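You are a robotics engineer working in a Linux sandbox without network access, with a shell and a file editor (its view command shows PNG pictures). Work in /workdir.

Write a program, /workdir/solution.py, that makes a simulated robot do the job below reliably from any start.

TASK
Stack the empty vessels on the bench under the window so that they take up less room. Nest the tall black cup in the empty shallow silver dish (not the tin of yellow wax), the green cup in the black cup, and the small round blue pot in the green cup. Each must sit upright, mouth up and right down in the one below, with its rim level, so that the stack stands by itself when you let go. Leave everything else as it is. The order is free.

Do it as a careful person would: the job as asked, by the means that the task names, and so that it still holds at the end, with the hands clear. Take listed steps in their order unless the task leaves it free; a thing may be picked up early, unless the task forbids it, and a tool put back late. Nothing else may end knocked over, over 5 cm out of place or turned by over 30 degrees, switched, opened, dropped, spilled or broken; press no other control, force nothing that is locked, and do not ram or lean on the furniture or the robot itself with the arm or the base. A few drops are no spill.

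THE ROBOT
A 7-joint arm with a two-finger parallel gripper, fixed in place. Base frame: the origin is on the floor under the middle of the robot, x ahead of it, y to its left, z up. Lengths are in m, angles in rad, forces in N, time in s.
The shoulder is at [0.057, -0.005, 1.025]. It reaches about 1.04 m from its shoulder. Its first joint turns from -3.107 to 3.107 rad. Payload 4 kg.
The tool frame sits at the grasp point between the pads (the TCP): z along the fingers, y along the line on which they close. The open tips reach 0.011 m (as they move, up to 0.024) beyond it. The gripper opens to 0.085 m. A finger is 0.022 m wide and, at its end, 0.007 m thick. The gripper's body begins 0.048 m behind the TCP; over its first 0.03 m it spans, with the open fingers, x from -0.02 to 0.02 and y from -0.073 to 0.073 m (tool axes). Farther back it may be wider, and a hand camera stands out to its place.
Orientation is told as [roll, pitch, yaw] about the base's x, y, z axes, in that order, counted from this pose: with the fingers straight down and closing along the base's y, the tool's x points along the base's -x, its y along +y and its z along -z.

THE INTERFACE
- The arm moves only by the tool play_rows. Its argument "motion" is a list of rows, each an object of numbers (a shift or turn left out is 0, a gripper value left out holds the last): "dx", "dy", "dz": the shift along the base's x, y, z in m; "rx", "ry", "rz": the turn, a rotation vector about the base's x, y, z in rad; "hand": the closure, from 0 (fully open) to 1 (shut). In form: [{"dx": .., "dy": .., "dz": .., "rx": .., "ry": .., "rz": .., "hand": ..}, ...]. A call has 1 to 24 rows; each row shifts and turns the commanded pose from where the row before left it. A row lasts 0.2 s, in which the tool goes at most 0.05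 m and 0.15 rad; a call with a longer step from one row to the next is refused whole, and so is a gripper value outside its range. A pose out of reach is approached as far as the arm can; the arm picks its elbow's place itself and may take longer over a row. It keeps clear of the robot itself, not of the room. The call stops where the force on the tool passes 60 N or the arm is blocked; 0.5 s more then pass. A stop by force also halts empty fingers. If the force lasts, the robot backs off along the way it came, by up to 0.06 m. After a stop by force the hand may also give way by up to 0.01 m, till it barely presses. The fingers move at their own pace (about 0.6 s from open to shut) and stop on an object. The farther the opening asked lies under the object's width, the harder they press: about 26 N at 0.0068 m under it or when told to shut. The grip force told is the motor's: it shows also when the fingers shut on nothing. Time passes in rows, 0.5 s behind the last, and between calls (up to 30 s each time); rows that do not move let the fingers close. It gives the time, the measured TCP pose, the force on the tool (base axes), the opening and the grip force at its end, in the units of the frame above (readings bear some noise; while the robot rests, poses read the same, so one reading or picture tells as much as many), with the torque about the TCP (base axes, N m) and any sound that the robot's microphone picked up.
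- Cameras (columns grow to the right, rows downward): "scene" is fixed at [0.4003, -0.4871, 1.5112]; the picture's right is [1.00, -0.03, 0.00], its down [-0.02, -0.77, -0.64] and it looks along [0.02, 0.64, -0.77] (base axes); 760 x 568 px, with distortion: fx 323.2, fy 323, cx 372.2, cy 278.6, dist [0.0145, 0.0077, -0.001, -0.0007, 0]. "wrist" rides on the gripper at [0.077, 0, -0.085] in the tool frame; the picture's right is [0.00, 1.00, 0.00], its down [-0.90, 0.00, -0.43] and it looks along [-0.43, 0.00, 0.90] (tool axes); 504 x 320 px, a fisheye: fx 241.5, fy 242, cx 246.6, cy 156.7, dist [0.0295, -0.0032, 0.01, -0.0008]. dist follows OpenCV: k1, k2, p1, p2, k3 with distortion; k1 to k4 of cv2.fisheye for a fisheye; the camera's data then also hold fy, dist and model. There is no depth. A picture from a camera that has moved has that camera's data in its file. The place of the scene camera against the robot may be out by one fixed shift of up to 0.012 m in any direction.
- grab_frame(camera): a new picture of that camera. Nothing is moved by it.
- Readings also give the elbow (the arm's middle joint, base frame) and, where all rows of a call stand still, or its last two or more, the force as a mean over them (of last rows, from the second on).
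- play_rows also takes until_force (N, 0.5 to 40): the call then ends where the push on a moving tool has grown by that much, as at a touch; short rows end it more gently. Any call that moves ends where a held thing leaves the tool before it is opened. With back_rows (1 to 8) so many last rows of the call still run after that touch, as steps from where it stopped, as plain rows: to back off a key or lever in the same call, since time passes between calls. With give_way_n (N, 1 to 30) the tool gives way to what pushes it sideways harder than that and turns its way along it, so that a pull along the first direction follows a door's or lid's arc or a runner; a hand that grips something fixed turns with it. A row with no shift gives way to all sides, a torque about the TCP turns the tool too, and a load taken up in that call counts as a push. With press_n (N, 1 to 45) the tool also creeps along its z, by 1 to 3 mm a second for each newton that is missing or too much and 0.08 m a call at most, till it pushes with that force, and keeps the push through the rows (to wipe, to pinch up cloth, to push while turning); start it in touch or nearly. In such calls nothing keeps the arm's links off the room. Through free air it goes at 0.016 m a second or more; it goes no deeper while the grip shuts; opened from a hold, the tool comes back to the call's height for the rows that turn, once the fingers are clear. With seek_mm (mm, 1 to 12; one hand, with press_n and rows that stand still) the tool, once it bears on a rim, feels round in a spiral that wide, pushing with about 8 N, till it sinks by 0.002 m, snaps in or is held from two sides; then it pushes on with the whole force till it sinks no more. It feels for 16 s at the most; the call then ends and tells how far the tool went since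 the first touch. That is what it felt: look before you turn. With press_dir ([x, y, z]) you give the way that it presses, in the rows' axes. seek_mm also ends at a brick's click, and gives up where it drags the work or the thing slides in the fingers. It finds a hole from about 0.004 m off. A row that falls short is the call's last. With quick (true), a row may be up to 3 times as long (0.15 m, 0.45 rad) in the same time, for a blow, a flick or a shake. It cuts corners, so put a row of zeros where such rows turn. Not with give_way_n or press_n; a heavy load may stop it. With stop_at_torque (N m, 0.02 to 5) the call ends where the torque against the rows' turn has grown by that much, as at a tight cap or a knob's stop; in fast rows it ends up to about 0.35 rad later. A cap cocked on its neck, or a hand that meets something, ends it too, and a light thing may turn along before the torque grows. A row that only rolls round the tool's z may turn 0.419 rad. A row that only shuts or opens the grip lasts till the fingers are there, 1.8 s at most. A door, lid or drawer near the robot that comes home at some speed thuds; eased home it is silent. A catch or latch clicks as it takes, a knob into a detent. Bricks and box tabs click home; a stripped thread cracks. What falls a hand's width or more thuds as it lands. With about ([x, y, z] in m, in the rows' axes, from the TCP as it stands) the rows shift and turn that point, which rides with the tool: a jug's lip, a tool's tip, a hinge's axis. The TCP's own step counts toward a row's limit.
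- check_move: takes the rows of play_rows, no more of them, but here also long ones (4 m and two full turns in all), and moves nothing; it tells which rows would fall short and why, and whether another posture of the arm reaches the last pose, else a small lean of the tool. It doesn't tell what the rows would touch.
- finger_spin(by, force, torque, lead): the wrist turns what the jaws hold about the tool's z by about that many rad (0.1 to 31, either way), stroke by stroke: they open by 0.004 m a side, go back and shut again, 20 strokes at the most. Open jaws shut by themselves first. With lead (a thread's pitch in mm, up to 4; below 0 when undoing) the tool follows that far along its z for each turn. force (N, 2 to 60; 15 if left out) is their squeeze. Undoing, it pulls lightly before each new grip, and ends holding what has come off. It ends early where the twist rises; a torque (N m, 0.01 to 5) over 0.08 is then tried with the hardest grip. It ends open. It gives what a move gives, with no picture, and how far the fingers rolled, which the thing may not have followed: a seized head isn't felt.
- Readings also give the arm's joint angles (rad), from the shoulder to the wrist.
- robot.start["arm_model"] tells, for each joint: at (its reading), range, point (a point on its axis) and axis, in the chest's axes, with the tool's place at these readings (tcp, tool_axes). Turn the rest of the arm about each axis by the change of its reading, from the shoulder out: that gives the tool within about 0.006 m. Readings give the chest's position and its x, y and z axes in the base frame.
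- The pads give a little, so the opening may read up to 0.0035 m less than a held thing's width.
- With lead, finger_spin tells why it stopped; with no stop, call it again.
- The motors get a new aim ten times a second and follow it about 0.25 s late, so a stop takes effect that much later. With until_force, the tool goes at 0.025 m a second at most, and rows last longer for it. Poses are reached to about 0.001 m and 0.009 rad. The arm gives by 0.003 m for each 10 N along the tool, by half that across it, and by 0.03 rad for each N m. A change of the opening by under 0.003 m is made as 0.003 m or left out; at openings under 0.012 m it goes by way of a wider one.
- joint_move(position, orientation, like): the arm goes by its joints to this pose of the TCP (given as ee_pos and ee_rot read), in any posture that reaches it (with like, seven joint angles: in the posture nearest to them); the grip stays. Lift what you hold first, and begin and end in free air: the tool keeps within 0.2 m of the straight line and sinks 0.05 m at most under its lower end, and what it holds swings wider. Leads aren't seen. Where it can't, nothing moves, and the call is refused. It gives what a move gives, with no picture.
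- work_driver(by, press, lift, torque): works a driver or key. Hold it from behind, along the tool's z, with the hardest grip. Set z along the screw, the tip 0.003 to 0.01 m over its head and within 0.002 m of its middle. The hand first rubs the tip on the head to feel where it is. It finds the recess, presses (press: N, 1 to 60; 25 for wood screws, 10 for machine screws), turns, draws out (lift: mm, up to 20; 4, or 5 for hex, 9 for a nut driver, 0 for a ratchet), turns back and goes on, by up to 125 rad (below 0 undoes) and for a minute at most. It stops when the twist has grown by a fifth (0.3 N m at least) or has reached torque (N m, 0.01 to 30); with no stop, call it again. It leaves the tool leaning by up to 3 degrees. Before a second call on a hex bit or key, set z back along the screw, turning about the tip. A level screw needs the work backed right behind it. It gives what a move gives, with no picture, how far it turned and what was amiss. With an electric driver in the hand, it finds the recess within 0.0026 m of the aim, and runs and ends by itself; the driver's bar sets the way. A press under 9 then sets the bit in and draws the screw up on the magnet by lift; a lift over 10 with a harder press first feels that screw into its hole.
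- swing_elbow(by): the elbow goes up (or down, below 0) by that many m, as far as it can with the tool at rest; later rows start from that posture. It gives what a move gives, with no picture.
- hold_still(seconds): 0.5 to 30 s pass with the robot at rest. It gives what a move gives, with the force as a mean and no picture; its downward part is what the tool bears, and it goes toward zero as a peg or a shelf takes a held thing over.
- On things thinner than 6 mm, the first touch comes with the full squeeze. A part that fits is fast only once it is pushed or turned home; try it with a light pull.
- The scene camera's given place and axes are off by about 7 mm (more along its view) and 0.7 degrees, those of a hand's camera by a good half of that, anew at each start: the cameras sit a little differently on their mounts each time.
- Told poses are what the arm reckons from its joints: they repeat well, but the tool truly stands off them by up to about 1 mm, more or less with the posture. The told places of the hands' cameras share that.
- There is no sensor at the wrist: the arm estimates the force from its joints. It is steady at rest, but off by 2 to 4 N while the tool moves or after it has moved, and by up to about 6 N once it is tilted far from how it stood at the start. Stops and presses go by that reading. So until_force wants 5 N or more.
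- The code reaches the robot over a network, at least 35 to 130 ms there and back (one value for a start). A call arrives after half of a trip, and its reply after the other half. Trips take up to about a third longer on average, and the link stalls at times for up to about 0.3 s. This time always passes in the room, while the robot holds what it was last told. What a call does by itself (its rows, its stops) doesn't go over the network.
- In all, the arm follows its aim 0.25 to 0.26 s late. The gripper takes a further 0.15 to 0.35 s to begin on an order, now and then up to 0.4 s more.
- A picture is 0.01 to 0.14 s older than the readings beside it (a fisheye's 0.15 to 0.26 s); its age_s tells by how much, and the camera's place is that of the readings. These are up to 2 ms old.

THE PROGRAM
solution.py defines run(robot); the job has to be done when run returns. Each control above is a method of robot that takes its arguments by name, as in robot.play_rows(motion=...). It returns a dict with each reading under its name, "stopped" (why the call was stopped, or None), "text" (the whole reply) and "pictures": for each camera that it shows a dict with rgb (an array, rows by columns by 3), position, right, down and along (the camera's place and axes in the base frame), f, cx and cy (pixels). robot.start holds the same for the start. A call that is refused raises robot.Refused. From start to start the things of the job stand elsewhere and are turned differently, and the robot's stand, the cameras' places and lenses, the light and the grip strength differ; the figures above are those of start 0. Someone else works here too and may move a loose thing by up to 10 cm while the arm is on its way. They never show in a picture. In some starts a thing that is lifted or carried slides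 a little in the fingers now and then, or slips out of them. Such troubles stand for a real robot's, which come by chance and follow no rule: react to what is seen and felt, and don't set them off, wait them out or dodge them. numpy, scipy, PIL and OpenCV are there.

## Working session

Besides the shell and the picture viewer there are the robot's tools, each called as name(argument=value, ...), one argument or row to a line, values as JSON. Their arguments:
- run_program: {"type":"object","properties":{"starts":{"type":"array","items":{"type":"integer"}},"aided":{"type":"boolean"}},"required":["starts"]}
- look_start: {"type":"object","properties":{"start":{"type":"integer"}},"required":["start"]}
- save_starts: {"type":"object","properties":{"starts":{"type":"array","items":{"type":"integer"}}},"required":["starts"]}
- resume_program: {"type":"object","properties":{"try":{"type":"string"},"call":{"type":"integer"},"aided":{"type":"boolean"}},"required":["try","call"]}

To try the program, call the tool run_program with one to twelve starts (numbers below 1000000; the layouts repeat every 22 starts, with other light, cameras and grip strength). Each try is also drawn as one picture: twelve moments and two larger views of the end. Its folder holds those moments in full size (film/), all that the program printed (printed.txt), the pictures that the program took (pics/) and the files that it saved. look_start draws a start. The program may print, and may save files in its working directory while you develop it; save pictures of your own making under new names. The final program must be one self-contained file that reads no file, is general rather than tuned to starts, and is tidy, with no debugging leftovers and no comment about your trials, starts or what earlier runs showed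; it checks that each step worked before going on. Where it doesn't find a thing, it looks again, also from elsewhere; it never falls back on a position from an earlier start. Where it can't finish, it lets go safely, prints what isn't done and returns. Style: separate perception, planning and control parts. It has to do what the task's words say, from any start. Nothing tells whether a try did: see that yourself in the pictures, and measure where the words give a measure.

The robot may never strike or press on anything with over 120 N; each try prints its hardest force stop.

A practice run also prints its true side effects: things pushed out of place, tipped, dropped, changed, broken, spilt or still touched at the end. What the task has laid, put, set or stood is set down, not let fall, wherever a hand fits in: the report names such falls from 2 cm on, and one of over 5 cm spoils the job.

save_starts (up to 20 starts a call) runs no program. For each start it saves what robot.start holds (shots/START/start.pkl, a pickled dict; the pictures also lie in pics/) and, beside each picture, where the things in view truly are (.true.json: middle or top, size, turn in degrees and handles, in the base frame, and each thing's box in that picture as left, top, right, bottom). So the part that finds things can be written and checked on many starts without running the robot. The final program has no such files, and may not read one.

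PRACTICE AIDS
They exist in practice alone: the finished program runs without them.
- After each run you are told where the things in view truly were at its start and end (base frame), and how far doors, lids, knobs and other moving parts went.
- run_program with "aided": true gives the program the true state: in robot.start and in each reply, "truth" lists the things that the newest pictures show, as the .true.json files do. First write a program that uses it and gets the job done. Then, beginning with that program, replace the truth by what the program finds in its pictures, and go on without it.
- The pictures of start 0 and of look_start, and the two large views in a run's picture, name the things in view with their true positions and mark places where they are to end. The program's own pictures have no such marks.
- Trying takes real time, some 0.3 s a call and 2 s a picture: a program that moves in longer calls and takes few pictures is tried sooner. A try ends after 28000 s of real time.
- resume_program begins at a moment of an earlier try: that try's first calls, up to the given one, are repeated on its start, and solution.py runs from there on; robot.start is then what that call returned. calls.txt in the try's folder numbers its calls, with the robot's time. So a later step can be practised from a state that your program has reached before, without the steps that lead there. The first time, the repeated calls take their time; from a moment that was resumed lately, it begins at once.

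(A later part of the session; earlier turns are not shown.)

```bash
cd /workdir; ls; ls dev runs; cat dev/cam.py; cat solution.py
```

```text
dev
pics
runs
shots
solution.py
start0
dev:
a.png
b.png
cam.py
crops.png
crops.py
lib0.py
list.py
m0.png
m12.png
m18.png
m6.png
mont.py
ov.py

runs:
003_start0
004_start0
005_start0
006_start0
007_start0
008_start0
009_start1
009_start10
009_start11
009_start12
009_start13
009_start15
009_start18
009_start19
009_start20
009_start35
009_start37
009_start7
import numpy as np, cv2
class Cam:
    def __init__(s,pic):
        s.rgb=pic['rgb']; s.pos=np.array(pic['position'],float)
        A=np.array([pic['right'],pic['down'],pic['along']],float)
        u,_,v=np.linalg.svd(A); s.A=u@v
        s.fx=pic['f']; s.fy=pic.get('fy',pic['f']); s.cx=pic['cx']; s.cy=pic['cy']
        s.dist=np.array(pic.get('dist',[0]*5),float); s.fish=pic.get('model')=='fisheye'
    def project(s,P):
        Q=(np.asarray(P,float)-s.pos)@s.A.T
        x,y,z=Q[...,0],Q[...,1],Q[...,2]
        if s.fish:
            r=np.hypot(x,y)+1e-12; th=np.arctan2(r,z); t=th*th; k=s.dist
            g=th*(1+t*(k[0]+t*(k[1]+t*(k[2]+t*k[3]))))/r
            u,v=x*g,y*g
        else:
            z=np.maximum(z,1e-3); a,b=x/z,y/z; r=a*a+b*b; k1,k2,p1,p2,k3=s.dist
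            g=1+r*(k1+r*(k2+r*k3))
            u=a*g+2*p1*a*b+p2*(r+2*a*a); v=b*g+p1*(r+2*b*b)+2*p2*a*b
        return np.stack([u*s.fx+s.cx,v*s.fy+s.cy],-1)
def circle(c,r,z,n=90):
    a=np.linspace(0,2*np.pi,n,endpoint=False)
    return np.stack([c[0]+r*np.cos(a),c[1]+r*np.sin(a),np.full(n,z)],-1)
import numpy as np, pickle, math
from scipy.spatial.transform import Rotation as Rot
R0=np.diag([-1.,1.,-1.])
def rot_of(rpy): return Rot.from_euler('xyz',rpy).as_matrix()@R0
class Arm:
    def __init__(s,robot):
        s.r=robot; s.last=robot.start; s.n=0; s.log=[]; s.truth={}
        s.note(robot.start)
    def note(s,rep):
        if 'ee_pos' in rep: s.last=rep
        t=rep.get('truth')
        if t:
            if isinstance(t,dict): t=t.get('things',t)
            for x in t:
                if isinstance(x,dict): s.truth[x['name']]=x
        return rep
    @property
    def p(s): return np.array(s.last['ee_pos'])
    @property
    def R(s): return rot_of(s.last['ee_rot'])
    @property
    def yaw(s): return s.last['ee_rot'][2]
    def show(s,tag=''):
        l=s.last
        print(tag,'t',l['clock'],'p',l['ee_pos'],'r',l['ee_rot'],'F',l['wrist_force'],'T',l['torque'],'gap',l['finger_gap'],'gf',l['grasp_force'],'q',l['joint angles'],'stop',l['stopped'],list(l.get('pictures',{})))
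    def rows(s,rows,**k):
        for i in range(0,len(rows),24):
            rep=s.note(s.r.play_rows(motion=rows[i:i+24],**k))
            if rep['stopped']: break
        return rep
    def move(s,p=None,dyaw=0,R=None,step=0.04,hand=None,**k):
        d=np.zeros(3) if p is None else np.array(p)-s.p
        w=np.array([0,0,dyaw]) if R is None else Rot.from_matrix(R@s.R.T).as_rotvec()
        n=max(1,math.ceil(np.linalg.norm(d)/step),math.ceil(np.linalg.norm(w)/0.14))
        row=dict(dx=d[0]/n,dy=d[1]/n,dz=d[2]/n,rx=w[0]/n,ry=w[1]/n,rz=w[2]/n)
        row={a:float(b) for a,b in row.items()}
        if hand is not None: row['hand']=float(hand)
        return s.rows([dict(row) for _ in range(n)],**k)
    def hand(s,h): return s.rows([dict(hand=float(h))])
    def snap(s,cam,tag):
        rep=s.r.grab_frame(camera=cam); s.note(rep)
        s.log.append(dict(tag=tag,cam=cam,pic=rep['pictures'][cam],p=s.p,rot=s.last['ee_rot'],gap=s.last['finger_gap'],truth=dict(s.truth)))
        return rep
    def save(s): pickle.dump(s.log,open('log.pkl','wb'))
    def j7_to(s,q):
        return q-s.last['joint angles'][6]
def tip(g):
    y=0.037-(0.085-g)/2
    return 0.011+math.sqrt(0.0575**2-y*y)-0.044
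def H(g): return 1-g/0.085
def tr(a,nm):
    x=a.truth[nm]; print('    ',nm,x['centre'],x['tilt'],x['yaw'],x['foot_top_z'])
def Rz(y): return Rot.from_euler('z',y).as_matrix()
def over(a,nm,z,off=(0,0),**k):
    for i in range(3):
        c=np.array(a.truth[nm]['centre'])
        a.move([c[0]+off[0],c[1]+off[1],z],**k); a.snap('wrist',nm+' over')
        if np.linalg.norm(np.array(a.truth[nm]['centre'])-c)<0.002: break
        print('moved!',nm)
    return c
def short(s,tag=''):
    l=s.last
    print(tag,'t',l['clock'],l['ee_pos'],l['ee_rot'],'F',l['wrist_force'],'gap',l['finger_gap'],'gf',l['grasp_force'],(l['stopped'] or '')[:60], l.get('sound',''))
Arm.show=short
def rel(a,nm,tag):
    x=a.truth[nm]; l=a.last
    print('  ',tag,'t',l['clock'],nm,'rel',np.round(1000*a.R.T@(np.array(x['centre'])-a.p),1),'tilt',x['tilt'],'foot',x['foot_top_z'][0],'gap',l['finger_gap'],l['grasp_force'],(l['stopped'] or '')[:70],[k for k in l if 'sound' in k or 'hear' in k])
    if l['stopped'] and 'as much as' not in l['stopped']: print(l['text'])
def azi(c): return math.atan2(c[1],c[0]-0.06)
def run(robot):
    try: go(robot)
    finally: A.save()
def go(robot):
    global A
    a=A=Arm(robot)
    sg=np.sign(a.last['joint angles'][6])
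    def turn(c,j=1.9): return sg*j-a.last['joint angles'][6]+azi(c)-azi(a.p)
    def ring(c,z,r=0.31): return np.array([0.06+r*math.cos(azi(c)),r*math.sin(azi(c)),z])
    a.move(ring(a.p,1.17),dyaw=turn(a.p)); a.show('home'); print(a.last['joint angles'],a.last['elbow'])
    a.note(robot.swing_elbow(by=0.1)); print(a.last['text'])
    a.snap('wrist','home'); a.snap('scene','home')
    for nm,h,dst,rm,al,dep in (('mixing cup',0.11,'hard oil dish',0.052,0.085,0.02),('plaster cup',0.09,'mixing cup',0.049,0.1,0.013),('back box',0.045,'plaster cup',0.031,0.0,0.012)):
      for attempt in range(3):
        top=0.9+h
        c=np.array(a.truth[nm]['centre'])
        if nm=='mixing cup':
            a.move(ring(c,1.1),dyaw=turn(c),hand=H(0.03)); a.snap('wrist','ring')
        else: a.move([c[0],c[1],1.1],R=Rz(a.yaw+turn(c))@R0,hand=H(0.03))
        yaw=a.yaw
        if nm=='back box':
            d=(math.radians(a.truth[nm]['yaw'])-yaw+np.pi/2)%np.pi-np.pi/2
            if abs(d)>0.8: yaw+=d-np.sign(d)*0.8
        n=-sg*(Rz(yaw)@np.array([0,1.,0]))
        R=Rz(yaw)@Rot.from_euler('x',sg*al).as_matrix()@R0
        for i in range(3):
            c=np.array(a.truth[nm]['centre'])
            w=np.array([c[0],c[1],top-dep])+n*(rm-dep*al)-0.024*R[:,2]
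            a.move(w-0.06*R[:,2],R=R); a.snap('wrist','pre '+nm)
            if np.linalg.norm(np.array(a.truth[nm]['centre'])-c)<0.002: break
            print('MOVED',nm,c,a.truth[nm]['centre'])
        a.move(w,R=R,step=0.01,until_force=6)
        a.hand(1); rel(a,nm,'shut')
        z0=a.p[2]
        a.move(a.p+[0,0,0.02],step=0.015); rel(a,nm,'lift'); a.snap('wrist','held '+nm)
        zt=a.truth[dst]['foot_top_z'][1]
        zc=z0+max(zt,0.99 if nm=='mixing cup' else 1.03)-0.9+0.015
        lost=lambda: a.last['finger_gap']<0.0015 or 'leav' in (a.last['stopped'] or '') or 'left' in (a.last['stopped'] or '')
        if not lost(): a.move([a.p[0],a.p[1],zc],step=0.03); rel(a,nm,'up')
        d=np.array(a.truth[dst]['centre'])
        if not lost() and nm=='mixing cup': a.move(ring(c,zc),step=0.03); rel(a,nm,'ring')
        if not lost():
            dy=turn(d); n=Rz(dy)@n
            a.move(np.array([d[0],d[1],zc])+n*rm,dyaw=dy,step=0.03); rel(a,nm,'there'); a.snap('wrist','above '+nm)
        if not lost():
            if np.linalg.norm(np.array(a.truth[dst]['centre'])-d)>0.002: print('MOVED',dst,d,a.truth[dst]['centre'])
            d=np.array(a.truth[dst]['centre']); e=np.array(a.truth[nm]['centre'])
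            t=a.p+d-e
            if nm=='back box': t-=n*0.005
            if np.linalg.norm((d-e)[:2])>0.12: return
            a.move([t[0],t[1],z0+zt-0.9+0.012],step=0.03); rel(a,nm,'over'); a.snap('wrist','over '+nm)
        if lost():
            print('LOST',nm,a.truth[nm]); a.note(robot.hold_still(seconds=1)); a.snap('wrist','lost'); a.snap('scene','lost'); print(a.truth[nm])
            if a.truth[nm]['tilt']>10 or a.truth[nm]['centre'][2]<0.9: return
            a.move([a.p[0],a.p[1],1.1],R=Rz(a.yaw)@R0); continue
        a.move([t[0],t[1],z0-0.005],step=0.008,until_force=6); rel(a,nm,'down')
        a.hand(H(0.010 if nm=='back box' else 0.015)); rel(a,nm,'rel')
        a.move([t[0],t[1],1.1]); a.snap('wrist','after '+nm); tr(a,nm); tr(a,dst)
        break
```

```bash
cd /workdir; for s in 15 35 37; do echo == $s; head -8 runs/009_start$s/printed.txt | cut -c1-420; done; for s in 18 20; do echo == $s; grep -n -B3 -A6 "left the tool" runs/009_start$s/printed.txt | cut -c1-330 | head -24; done; grep -h MOVED runs/009_*/printed.txt
```

```text
== 15
home t 2.0 [0.366, 0.0429, 1.1705] [-0.005, -0.002, -0.843] F [-1.4, 1.2, 0.8] gap 0.0851 gf 0.0  
[-1.07, 0.07, -1.281, 1.44, 0.072, 1.686, 2.096] [0.063, -0.0252, 1.4452]
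clock: 2.9
ee_pos: [0.3661, 0.0427, 1.1706]
ee_rot: [-0.005, -0.002, -0.84]
wrist_force: [-1.4, 1.3, 0.7]
torque: [-0.14, -0.11, 0.03]
finger_gap: 0.0851
== 35
home t 1.6 [0.3703, -0.0096, 1.1697] [0.002, 0.0, -0.665] F [0.3, 0.9, 1.0] gap 0.0853 gf 0.0  
[1.695, -0.346, 1.26, 1.497, 0.332, 1.744, 2.082] [0.0871, -0.135, 1.4231]
clock: 2.9
ee_pos: [0.3703, -0.0097, 1.1697]
ee_rot: [0.003, 0.0, -0.663]
wrist_force: [0.5, 0.5, 0.8]
torque: [0.09, 0.1, -0.03]
finger_gap: 0.0853
== 37
home t 1.3 [0.3699, 0.0137, 1.1701] [0.002, -0.003, -0.494] F [-2.5, 0.5, -0.5] gap 0.0851 gf 0.0  
[1.845, -0.421, 1.215, 1.496, 0.403, 1.778, 2.077] [0.1141, -0.1569, 1.4109]
clock: 2.8
ee_pos: [0.3698, 0.0139, 1.17]
ee_rot: [0.002, -0.002, -0.49]
wrist_force: [-2.7, 1.8, -2.2]
torque: [-0.34, -0.36, 0.0]
finger_gap: 0.0851
== 18
24-     hard oil dish [0.526, 0.036, 0.918] 0 63.0 [0.9, 0.936]
25-   shut t 33.3 plaster cup rel [ -0.6 -44.3  60.4] tilt 0 foot 0.9 gap 0.0032 31.9  []
26-   lift t 34.3 plaster cup rel [  0.2 -44.   60.6] tilt 0 foot 0.92 gap 0.0032 30.6  []
27:   up t 35.6 plaster cup rel [  0.2 -27.  158.1] tilt 0 foot 0.901 gap 0.0 29.4 stopped in row 4: the held thing left the tool; the commanded pose is  []
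28-clock: 35.6
29-ee_pos: [0.5112, -0.1675, 1.1016]
30-ee_rot: [-0.101, 0.002, 0.885]
31-wrist_force: [0.8, 0.7, -2.6]
32-torque: [-0.07, 0.1, -0.14]
33-finger_gap: 0.0
--
37-joints allow a turn about the tool's z of: [1.222, -5.76]
38-chest position: [-0.0, 0.0, 1.0247]
39-chest axes: [[1.0, 0.0, 0.0], [0.0, 1.0, 0.0], [0.0, 0.0, 1.0]]
40:stopped in row 4: the held thing left the tool; the commanded pose is now the measured one
41-LOST plaster cup {'name': 'plaster cup', 'centre': [0.544, -0.195, 0.947], 'size': [0.104, 0.101, 0.09], 'yaw': 50.0, 'tilt': 0, 'foot_top_z': [0.901, 0.993]}
42-{'name': 'plaster cup', 'centre': [0.544, -0.195, 0.945], 'size': [0.104, 0.101, 0.09], 'yaw': 50.0, 'tilt': 0, 'foot_top_z': [0.9, 0.99]}
43-   shut t 46.1 plaster cup rel [ -0.1 -44.3  61.5] tilt 0 foot 0.9 gap 0.0044 32.9  []
44-   lift t 47.1 plaster cup rel [  0.5 -43.8  61.6] tilt 1 foot 0.918 gap 0.0044 32.8  []
45:   up t 48.6 plaster cup rel [ -3.6 -13.4 167.8] tilt 0 foot 0.9 gap 0.0 29.1 stopped in row 4: the held thing left the tool; the commanded pose is  []
46-clock: 48.6
47-ee_pos: [0.5078, -0.16, 1.1105]
48-ee_rot: [-0.103, 0.002, 0.799]
49-wrist_force: [0.6, 0.7, -0.9]
== 20
14-chest axes: [[1.0, 0.0, 0.0], [0.0, 1.0, 0.0], [0.0, 0.0, 1.0]]
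15-   shut t 13.3 mixing cup rel [ 1.8 47.6 63.9] tilt 0 foot 0.9 gap 0.0049 37.2  []
16-   lift t 14.2 mixing cup rel [ 1.8 34.5 74.7] tilt 13 foot 0.896 gap 0.0079 1.2  []
17:   up t 15.7 mixing cup rel [  2.5 -20.7 162.9] tilt 0 foot 0.9 gap 0.0 29.9 stopped in row 3: the held thing left the tool; the commanded pose is  []
18-clock: 15.7
19-ee_pos: [0.1188, 0.5247, 1.1191]
20-ee_rot: [0.094, -0.002, 0.244]
21-wrist_force: [-0.6, -0.8, 1.1]
22-torque: [0.02, -0.15, -0.05]
23-finger_gap: 0.0
--
27-joints allow a turn about the tool's z of: [5.061, -1.571]
28-chest position: [-0.0, -0.0001, 1.025]
29-chest axes: [[1.0, 0.0, 0.0], [0.0, 1.0, 0.0], [0.0, 0.0, 1.0]]
30:stopped in row 3: the held thing left the tool; the commanded pose is now the measured one
31-LOST mixing cup {'name': 'mixing cup', 'centre': [0.118, 0.519, 0.955], 'size': [0.11, 0.107, 0.11], 'yaw': -67.0, 'tilt': 0, 'foot_top_z': [0.9, 1.011]}
32-{'name': 'mixing cup', 'centre': [0.118, 0.519, 0.955], 'size': [0.11, 0.107, 0.11], 'yaw': -67.0, 'tilt': 0, 'foot_top_z': [0.9, 1.01]}
33-   shut t 26.4 mixing cup rel [ 0.7 47.4 62.3] tilt 0 foot 0.9 gap 0.0052 37.8  []
34-   lift t 27.4 mixing cup rel [ 1.  47.2 62.9] tilt 0 foot 0.919 gap 0.0052 37.6  []
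35-   up t 28.7 mixing cup rel [ 0.8 47.2 63.3] tilt 1 foot 1.006 gap 0.0052 38.1  []
36-   ring t 30.5 mixing cup rel [ 0.9 47.2 63.3] tilt 1 foot 1.003 gap 0.0052 38.4  []
MOVED mixing cup [0.301 0.399 0.955] [0.279, 0.351, 0.955]
MOVED mixing cup [0.355 0.257 0.955] [0.372, 0.31, 0.955]
MOVED mixing cup [0.372 0.31  0.955] [0.378, 0.332, 0.955]
MOVED mixing cup [0.432 0.136 0.955] [0.428, 0.153, 0.956]
MOVED mixing cup [0.428 0.153 0.956] [0.42, 0.187, 0.955]
```

```bash
cd /workdir; cat dev/mont.py; cat dev/list.py; python3 dev/list.py | head -60
```

```text
import sys,glob
from PIL import Image
out=sys.argv[1]; cols=int(sys.argv[2]); sc=float(sys.argv[3]); fs=sys.argv[4:]
ims=[Image.open(f).convert('RGB') for f in fs]
w=int(max(i.width for i in ims)*sc); h=int(max(i.height for i in ims)*sc)
M=Image.new('RGB',(w*cols,h*((len(ims)+cols-1)//cols)))
for k,i in enumerate(ims): M.paste(i.resize((int(i.width*sc),int(i.height*sc)),Image.BICUBIC),(w*(k%cols),h*(k//cols)))
M.save(out)
import pickle,json,numpy as np
from PIL import Image
for s in range(40):
    d=pickle.load(open(f'shots/{s}/start.pkl','rb'))
    t={}
    for c in ('scene','wrist'):
        for x in json.load(open(f'shots/{s}/pics/000_{c}.true.json'))['things']:
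            t.setdefault(x['name'],x)
    print(s,d['ee_pos'],d['ee_rot'],d['pictures']['scene']['position'],d['pictures']['scene']['along'],d['pictures']['scene']['f'], d['chest position'])
    for k,x in t.items(): print('    ',k,[x.get(a) for a in ('centre','size','yaw')] if 'size' in x else x)
for g in range(0,24,6):
    M=Image.new('RGB',(760*3,568*2))
    for i in range(6):
        d=pickle.load(open(f'shots/{g+i}/start.pkl','rb'))
        M.paste(Image.fromarray(d['pictures']['scene']['rgb']),(760*(i%3),568*(i//3)))
    M.save(f'dev/m{g}.png')
0 [0.265, -0.2672, 1.2013] [0.0, 0.0, 0.002] [ 0.4003 -0.4871  1.5112] [ 0.017   0.6411 -0.7672] 323.2 [-0.0, -0.0001, 1.0248]
     mixing cup [[0.403, 0.228, 0.955], [0.11, 0.107, 0.11], -121.0]
     hard oil dish [[0.527, -0.022, 0.918], [0.11, 0.108, 0.036], 0.0]
     plaster cup [[0.412, -0.215, 0.945], [0.104, 0.101, 0.09], -74.0]
     back box [[0.375, -0.348, 0.923], [0.068, 0.068, 0.045], -123.0]
1 [0.1694, 0.3358, 1.2012] [0.0, 0.0, 0.0] [0.3964 0.4936 1.5079] [-0.1805 -0.3148 -0.9318] 291.0 [0.0001, 0.0002, 1.0247]
     mixing cup [[0.31, 0.424, 0.955], [0.11, 0.107, 0.11], -114.0]
     hard oil dish [[0.247, 0.279, 0.918], [0.11, 0.108, 0.036], -46.0]
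     plaster cup [[0.433, 0.127, 0.945], [0.104, 0.101, 0.09], -121.0]
     back box [[0.585, -0.018, 0.923], [0.068, 0.068, 0.045], -47.0]
     mixer paddle {'name': 'mixer paddle', 'centre': [0.198, 0.622, 1.172], 'moves': 'turns', 'axis': [0.0, 0.0, 1.0], 'pivot': [0.198, 0.622, 1.2], 'now': 0.0, 'shut_open': [0.0, 360.0], 'box': [534, 381, 721, 441]}
     filler mixer head {'name': 'filler mixer head', 'centre': [0.219, 0.643, 1.394], 'handles': [[0.141, 0.566, 1.4]], 'moves': 'slides', 'axis': [0.0, 0.0, -1.0], 'now': 0.0, 'shut_open': [0.0, 0.17], 'box': [711, 345, 782, 497]}
     filler mixer speed dial {'name': 'filler mixer speed dial', 'centre': [0.317, 0.631, 0.98], 'handles': [[0.311, 0.625, 0.98]], 'moves': 'turns', 'axis': [0.71, 0.71, 0.0], 'pivot': [0.324, 0.638, 0.98], 'now': 0.0, 'shut_open': [0.0, 150.0], 'box': [445, 438, 466, 460]}
2 [0.3629, -0.0995, 1.2016] [0.002, -0.002, 0.0] [0.0582 0.4891 1.5118] [ 0.4088 -0.5396 -0.736 ] 321.3 [-0.0, -0.0001, 1.0251]
     mixing cup [[0.359, 0.295, 0.955], [0.11, 0.107, 0.11], 42.0]
     hard oil dish [[0.467, 0.404, 0.918], [0.11, 0.108, 0.036], -31.0]
     plaster cup [[0.67, 0.116, 0.945], [0.104, 0.101, 0.09], 40.0]
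     back box [[0.689, -0.028, 0.923], [0.068, 0.068, 0.045], 105.0]
3 [0.3127, 0.3373, 1.2009] [0.0, 0.0, 0.002] [0.3986 0.4885 1.5102] [-0.0714 -0.5683 -0.8197] 283.8 [-0.0001, -0.0, 1.0249]
     mixing cup [[0.421, 0.371, 0.955], [0.11, 0.107, 0.11], 135.0]
     hard oil dish [[0.384, 0.112, 0.918], [0.11, 0.108, 0.036], 8.0]
     plaster cup [[0.432, -0.053, 0.945], [0.104, 0.101, 0.09], -73.0]
     back box [[0.379, -0.276, 0.923], [0.068, 0.068, 0.045], -153.0]
     mixer paddle {'name': 'mixer paddle', 'centre': [0.63, 0.3, 1.172], 'moves': 'turns', 'axis': [0.0, 0.0, 1.0], 'pivot': [0.63, 0.3, 1.2], 'now': 0.0, 'shut_open': [0.0, 360.0], 'box': [85, 263, 216, 366]}
     filler mixer head {'name': 'filler mixer head', 'centre': [0.659, 0.3, 1.394], 'handles': [[0.55, 0.3, 1.4]], 'moves': 'slides', 'axis': [0.0, 0.0, -1.0], 'now': 0.0, 'shut_open': [0.0, 0.17], 'box': [-38, 69, 126, 287]}
4 [0.0446, 0.3734, 1.2012] [0.0, 0.0, 0.0] [0.0477 0.6413 1.6686] [-0.1123 -0.4279 -0.8968] 357.3 [-0.0, 0.0001, 1.0249]
     mixing cup [[0.061, 0.641, 0.955], [0.11, 0.107, 0.11], 131.0]
     hard oil dish [[0.354, 0.329, 0.918], [0.11, 0.108, 0.036], 165.0]
     plaster cup [[0.503, 0.243, 0.945], [0.104, 0.101, 0.09], -47.0]
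     back box [[0.576, 0.071, 0.923], [0.068, 0.068, 0.045], 60.0]
     mixer paddle {'name': 'mixer paddle', 'centre': [0.339, 0.622, 1.172], 'moves': 'turns', 'axis': [0.0, 0.0, 1.0], 'pivot': [0.339, 0.622, 1.2], 'now': 0.0, 'shut_open': [0.0, 360.0], 'box': [63, 477, 173, 531]}
5 [0.3558, 0.1221, 1.2019] [0.0, -0.002, 0.0] [ 0.4035 -0.6353  1.5133] [ 0.1755  0.7267 -0.6642] 293.9 [-0.0, 0.0001, 1.0247]
     mixing cup [[0.406, 0.197, 0.955], [0.11, 0.107, 0.11], -31.0]
     hard oil dish [[0.611, 0.111, 0.918], [0.11, 0.108, 0.036], -6.0]
     plaster cup [[0.475, -0.105, 0.945], [0.104, 0.101, 0.09], 24.0]
     back box [[0.438, -0.387, 0.923], [0.068, 0.068, 0.045], -19.0]
     mixer paddle {'name': 'mixer paddle', 'centre': [0.63, 0.3, 1.172], 'moves': 'turns', 'axis': [0.0, 0.0, 1.0], 'pivot': [0.63, 0.3, 1.2], 'now': 0.0, 'shut_open': [0.0, 360.0], 'box': [366, 105, 384, 179]}
     filler mixer head {'name': 'filler mixer head', 'centre': [0.659, 0.3, 1.394], 'handles': [[0.55, 0.3, 1.4]], 'moves': 'slides', 'axis': [0.0, 0.0, -1.0], 'now': 0.0, 'shut_open': [0.0, 0.17], 'box': [342, 35, 431, 105]}
     filler mixer speed dial {'name': 'filler mixer speed dial', 'centre': [0.72, 0.222, 0.98], 'handles': [[0.712, 0.222, 0.98]], 'moves': 'turns', 'axis': [1.0, 0.0, 0.0], 'pivot': [0.73, 0.222, 0.98], 'now': 0.0, 'shut_open': [0.0, 150.0], 'box': [400, 214, 409, 222]}
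6 [0.1839, 0.3282, 1.2013] [0.0, 0.0, 0.0] [0.3955 0.6457 1.6676] [-0.2234 -0.2162 -0.9504] 334.3 [0.0, 0.0001, 1.0249]
     mixing cup [[0.295, 0.394, 0.955], [0.11, 0.107, 0.11], -36.0]
     hard oil dish [[0.439, 0.467, 0.918], [0.11, 0.108, 0.036], 98.0]
     plaster cup [[0.407, 0.277, 0.945], [0.104, 0.101, 0.09], -135.0]
     back box [[0.63, 0.097, 0.923], [0.068, 0.068, 0.045], 129.0]
     mixer paddle {'name': 'mixer paddle', 'centre': [0.269, 0.622, 1.172], 'moves': 'turns', 'axis': [0.0, 0.0, 1.0], 'pivot': [0.269, 0.622, 1.2], 'now': 0.0, 'shut_open': [0.0, 360.0], 'box': [399, 308, 423, 339]}
     filler mixer head {'name': 'filler mixer head', 'centre': [0.289, 0.643, 1.394], 'handles': [[0.212, 0.566, 1.4]], 'moves': 'slides', 'axis': [0.0, 0.0, -1.0], 'now': 0.0, 'shut_open': [0.0, 0.17], 'box': [398, 158, 545, 440]}
     filler mixer speed dial {'name': 'filler mixer speed dial', 'centre': [0.387, 0.631, 0.98], 'handles': [[0.382, 0.625, 0.98]], 'moves': 'turns', 'axis': [0.71, 0.71, 0.0], 'pivot': [0.395, 0.638, 0.98], 'now': 0.0, 'shut_open': [0.0, 150.0], 'box': [363, 373, 378, 386]}
7 [0.3262, -0.1874, 1.2011] [0.0, 0.0, 0.0] [ 0.0509 -0.4893  1.5096] [ 0.0464  0.5274 -0.8484] 318.4 [-0.0, 0.0001, 1.0247]
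     mixing cup [[0.375, 0.405, 0.955], [0.11, 0.107, 0.11], 110.0]
     hard oil dish [[0.371, 0.023, 0.918], [0.11, 0.108, 0.036], -172.0]
     plaster cup [[0.343, -0.259, 0.945], [0.104, 0.101, 0.09], 110.0]
     back box [[0.39, -0.418, 0.923], [0.068, 0.068, 0.045], -94.0]
     oil brush [[0.59, -0.19, 0.908], [0.22, 0.051, 0.017], -86.0]
     wax sponge {'name': 'wax sponge', 'centre': [0.59, -0.41, 0.916], 'corners': [[0.556, -0.451, 0.929], [0.615, -0.457, 0.903], [0.625, -0.368, 0.903], [0.565, -0.362, 0.903]], 'top_z': 0.932, 'box': [643, 372, 723, 435]}
8 [0.2913, 0.2374, 1.2372] [0.0, 0.0, 0.002] [0.4009 0.6414 1.6685] [ 0.0484 -0.4292 -0.9019] 384.3 [0.0001, -0.0, 1.0249]
     mixing cup [[0.403, 0.197, 0.955], [0.11, 0.107, 0.11], 100.0]
     hard oil dish [[0.565, 0.023, 0.918], [0.11, 0.108, 0.036], 96.0]
     plaster cup [[0.483, -0.12, 0.945], [0.104, 0.101, 0.09], -7.0]
     back box [[0.474, -0.308, 0.923], [0.068, 0.068, 0.045], -129.0]
     mixer paddle {'name': 'mixer paddle', 'centre': [0.63, 0.25, 1.172], 'moves': 'turns', 'axis': [0.0, 0.0, 1.0], 'pivot': [0.63, 0.25, 1.2], 'now': 0.0, 'shut_open': [0.0, 360.0], 'box': [229, 128, 282, 221]}Traceback (most recent call last):
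  File "/workdir/dev/list.py", line 10, in <module>
    for k,x in t.items(): print('    ',k,[x.get(a) for a in ('centre','size','yaw')] if 'size' in x else x)
                          ~~~~~^^^^^^^^^^^^^^^^^^^^^^^^^^^^^^^^^^^^^^^^^^^^^^^^^^^^^^^^^^^^^^^^^^^^^^^^^^^^
BrokenPipeError: [Errno 32] Broken pipe
```

```bash
cd /workdir; sed -n 41,70p runs/009_start18/printed.txt | cut -c1-200; ls runs/009_start18 runs/009_start18/pics | head -60; python3 - <<'E'
import pickle
L=pickle.load(open('runs/009_start12/log.pkl','rb'))
for l in L: print(l['tag'],l['cam'],l['p'],l['rot'],l['gap'])
E
```

```text
LOST plaster cup {'name': 'plaster cup', 'centre': [0.544, -0.195, 0.947], 'size': [0.104, 0.101, 0.09], 'yaw': 50.0, 'tilt': 0, 'foot_top_z': [0.901, 0.993]}
{'name': 'plaster cup', 'centre': [0.544, -0.195, 0.945], 'size': [0.104, 0.101, 0.09], 'yaw': 50.0, 'tilt': 0, 'foot_top_z': [0.9, 0.99]}
   shut t 46.1 plaster cup rel [ -0.1 -44.3  61.5] tilt 0 foot 0.9 gap 0.0044 32.9  []
   lift t 47.1 plaster cup rel [  0.5 -43.8  61.6] tilt 1 foot 0.918 gap 0.0044 32.8  []
   up t 48.6 plaster cup rel [ -3.6 -13.4 167.8] tilt 0 foot 0.9 gap 0.0 29.1 stopped in row 4: the held thing left the tool; the commanded pose is  []
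clock: 48.6
ee_pos: [0.5078, -0.16, 1.1105]
ee_rot: [-0.103, 0.002, 0.799]
wrist_force: [0.6, 0.7, -0.9]
torque: [-0.08, 0.08, -0.08]
finger_gap: 0.0
grasp_force: 29.1
joint angles: [-0.159, 0.319, 0.232, 1.274, -0.031, 1.461, -1.963]
elbow: [0.191, -0.027, 1.4239]
joints allow a turn about the tool's z of: [1.222, -5.76]
chest position: [-0.0, 0.0, 1.0247]
chest axes: [[1.0, 0.0, 0.0], [0.0, 1.0, 0.0], [0.0, 0.0, 1.0]]
stopped in row 4: the held thing left the tool; the commanded pose is now the measured one
LOST plaster cup {'name': 'plaster cup', 'centre': [0.532, -0.179, 0.945], 'size': [0.104, 0.101, 0.09], 'yaw': 51.0, 'tilt': 0, 'foot_top_z': [0.9, 0.991]}
{'name': 'plaster cup', 'centre': [0.532, -0.179, 0.945], 'size': [0.104, 0.101, 0.09], 'yaw': 51.0, 'tilt': 0, 'foot_top_z': [0.9, 0.99]}
   shut t 57.8 plaster cup rel [  0.4 -44.1  60.3] tilt 0 foot 0.9 gap 0.0044 32.9  []
   lift t 58.7 plaster cup rel [  0.2 -43.9  60.4] tilt 0 foot 0.92 gap 0.0044 32.4  []
   up t 60.4 plaster cup rel [  0.3 -43.8  59.9] tilt 0 foot 1.044 gap 0.0044 32.5  []
   there t 62.6 plaster cup rel [  1.2 -43.6  59.6] tilt 0 foot 1.044 gap 0.0044 32.7  []
   over t 63.4 plaster cup rel [  0.1 -44.5  59.6] tilt 0 foot 1.026 gap 0.0044 33.4  []
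   down t 68.1 plaster cup rel [  0.4 -44.3  60.5] tilt 1 foot 0.937 gap 0.0036 31.5 stopped in row 13: the force on the tool changed by as much as was ask []
   rel t 69.6 plaster cup rel [  0.7 -41.9  74.3] tilt 0 foot 0.924 gap 0.0147 0.1  []
     plaster cup [0.527, 0.037, 0.969] 0 76.0 [0.924, 1.015]
     mixing cup [0.527, 0.037, 0.959] 0 -104.0 [0.904, 1.014]
   shut t 79.6 back box rel [  0.3 -28.8  35.6] tilt 1 foot 0.9 gap 0.0076 36.0  []
runs/009_start18:
calls.txt
film
film.png
log.pkl
pics
printed.txt
solution.py

runs/009_start18/pics:
000_scene.json
000_scene.png
000_wrist.json
000_wrist.png
003_wrist.json
003_wrist.png
004_scene.json
004_scene.png
006_wrist.json
006_wrist.png
008_wrist.json
008_wrist.png
013_wrist.json
013_wrist.png
018_wrist.json
018_wrist.png
020_wrist.json
020_wrist.png
025_wrist.json
025_wrist.png
029_wrist.json
029_wrist.png
034_wrist.json
034_wrist.png
037_wrist.json
037_wrist.png
038_scene.json
038_scene.png
042_wrist.json
042_wrist.png
047_wrist.json
047_wrist.png
051_wrist.json
051_wrist.png
052_scene.json
052_scene.png
056_wrist.json
056_wrist.png
061_wrist.json
061_wrist.png
065_wrist.json
065_wrist.png
067_wrist.json
067_wrist.png
072_wrist.json
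072_wrist.png
076_wrist.json
076_wrist.png
081_wrist.json
081_wrist.png
home wrist [ 0.3454 -0.1202  1.1701] [0.005, 0.0, 0.819] 0.0853
home scene [ 0.3454 -0.1202  1.1701] [0.005, 0.0, 0.819] 0.0853
ring wrist [0.2262 0.2606 1.0995] [0.0, 0.002, 2.253] 0.0295
pre mixing cup wrist [0.2609 0.3527 1.0742] [-0.082, -0.004, 2.253] 0.0295
held mixing cup wrist [0.2648 0.3545 1.0339] [-0.089, 0.002, 2.252] 0.0036
above mixing cup wrist [0.3449 0.2121 1.12  ] [-0.091, 0.005, 1.841] 0.0036
over mixing cup wrist [0.344  0.2122 1.0616] [-0.089, 0.003, 1.833] 0.0036
after mixing cup wrist [0.3449 0.2118 1.1006] [-0.092, 0.004, 1.833] 0.0148
pre plaster cup wrist [0.4923 0.1298 1.0597] [-0.094, 0.0, 1.553] 0.0299
held plaster cup wrist [0.4958 0.1312 1.0206] [-0.1, -0.004, 1.553] 0.0047
above plaster cup wrist [0.3489 0.2107 1.1461] [-0.106, 0.001, 1.834] 0.0047
over plaster cup wrist [0.348  0.2112 1.1264] [-0.106, 0.001, 1.834] 0.0047
after plaster cup wrist [0.3476 0.2097 1.1006] [-0.108, 0.002, 1.832] 0.0148
pre back box wrist [0.661  0.0518 1.0165] [-0.003, -0.002, 1.763] 0.0299
held back box wrist [0.6617 0.0521 0.9772] [0.007, 0.002, 1.763] 0.0076
above back box wrist [0.3664 0.2157 1.1049] [0.002, 0.0, 1.836] 0.0072
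over back box wrist [0.3737 0.2188 1.0857] [0.002, 0.0, 1.836] 0.0072
after back box wrist [0.3721 0.2177 1.1001] [0.002, -0.002, 1.836] 0.0101
```

View /workdir/dev/m0.png

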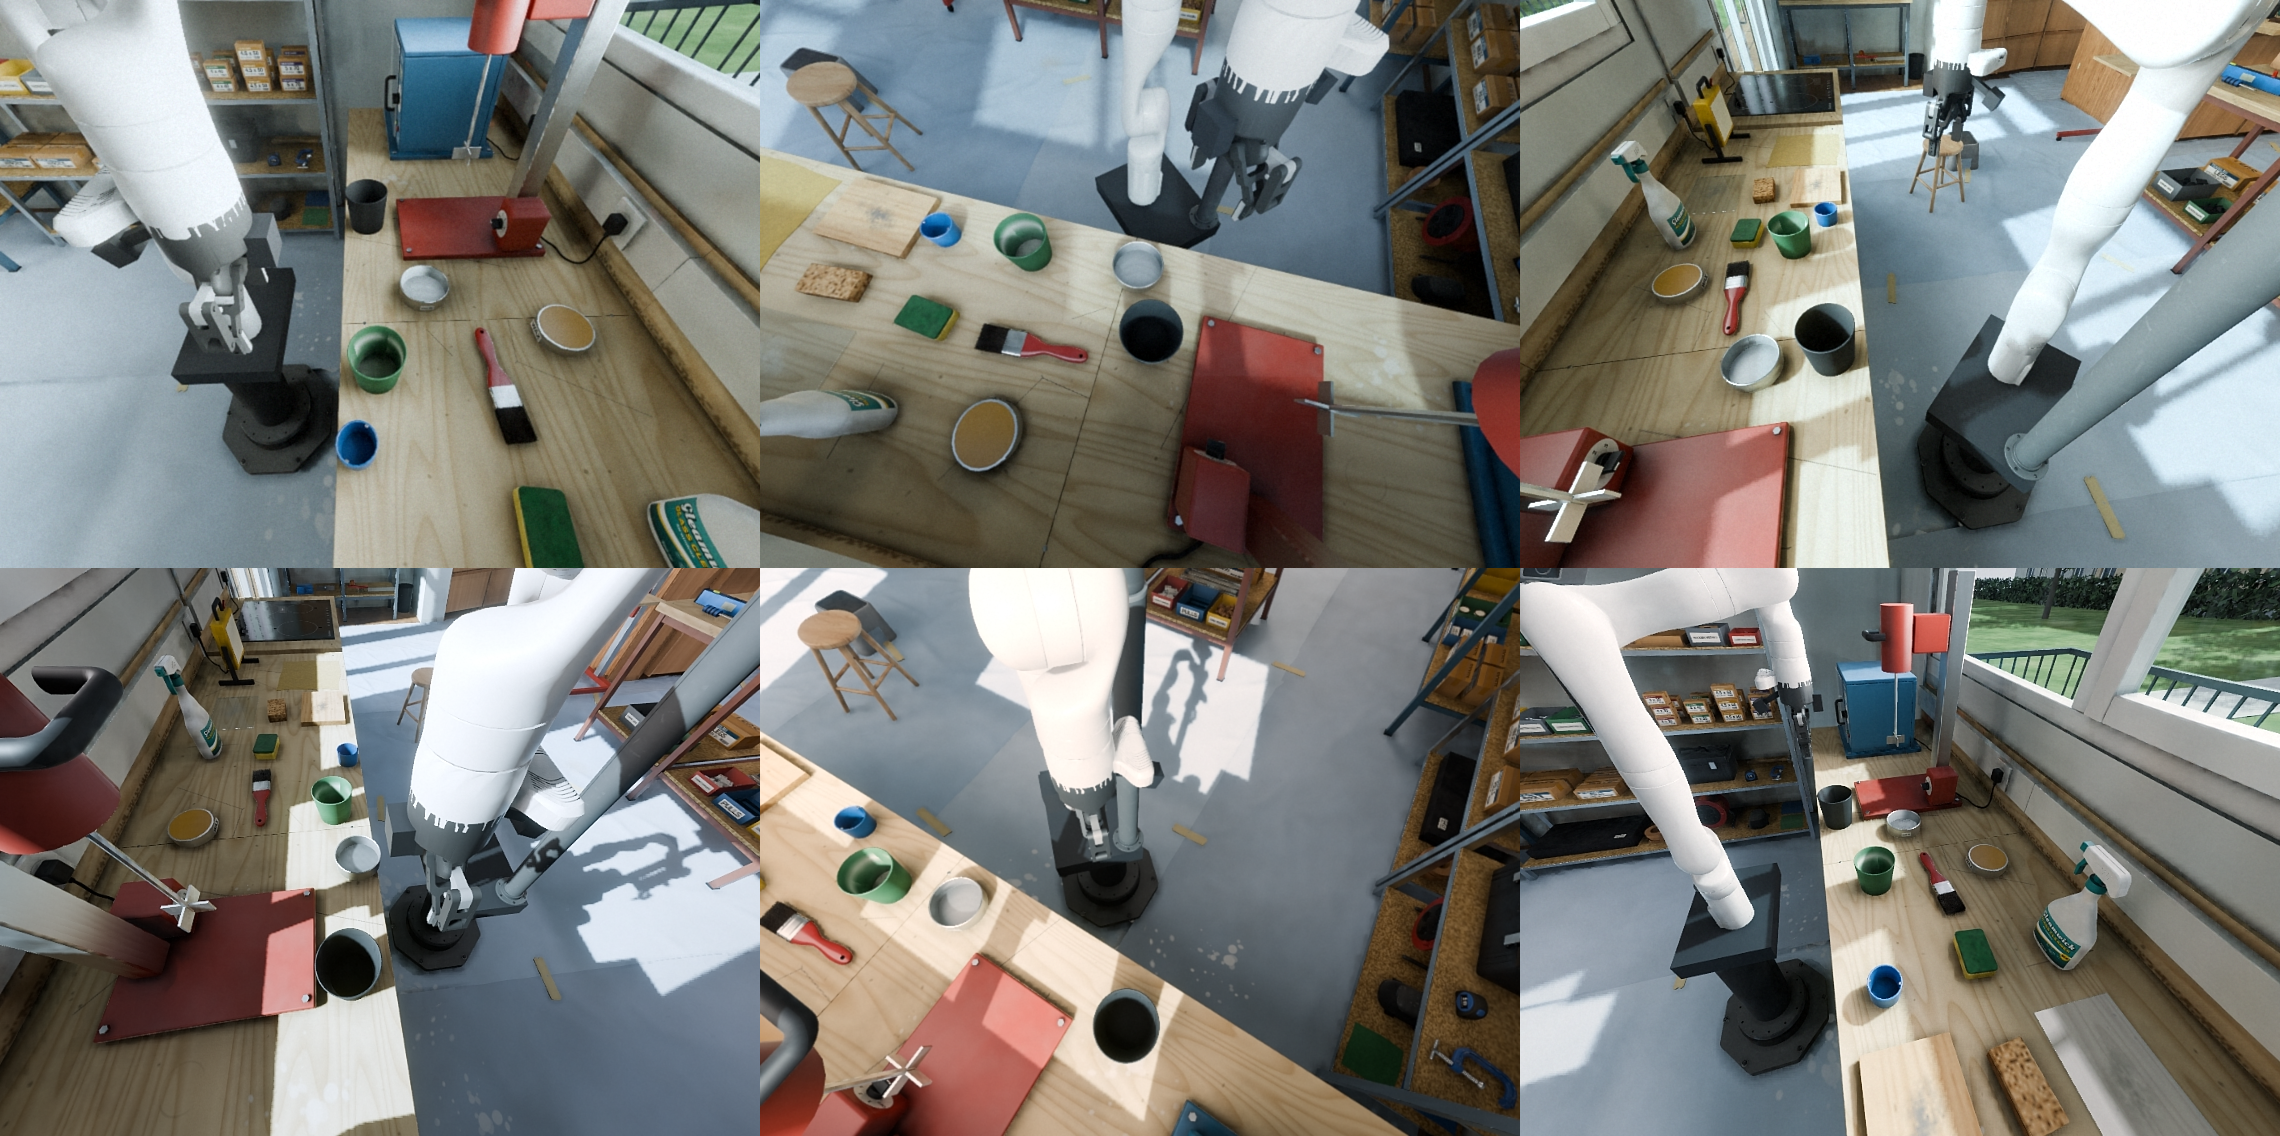

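```bash
cd /workdir; python3 - <<'E'
import pickle,cv2,numpy as np
L=pickle.load(open('runs/009_start12/log.pkl','rb'))
ims=[]
for l in L:
    if l['cam']!='wrist': continue
    im=l['pic']['rgb'][...,::-1].copy(); cv2.putText(im,l['tag'],(5,20),0,0.6,(0,0,255),2); ims.append(im)
while len(ims)%4: ims.append(ims[0]*0)
cv2.imwrite('dev/a.png',np.vstack([np.hstack(ims[i:i+4]) for i in range(0,len(ims),4)]))
E
```

```text
(no output)
```

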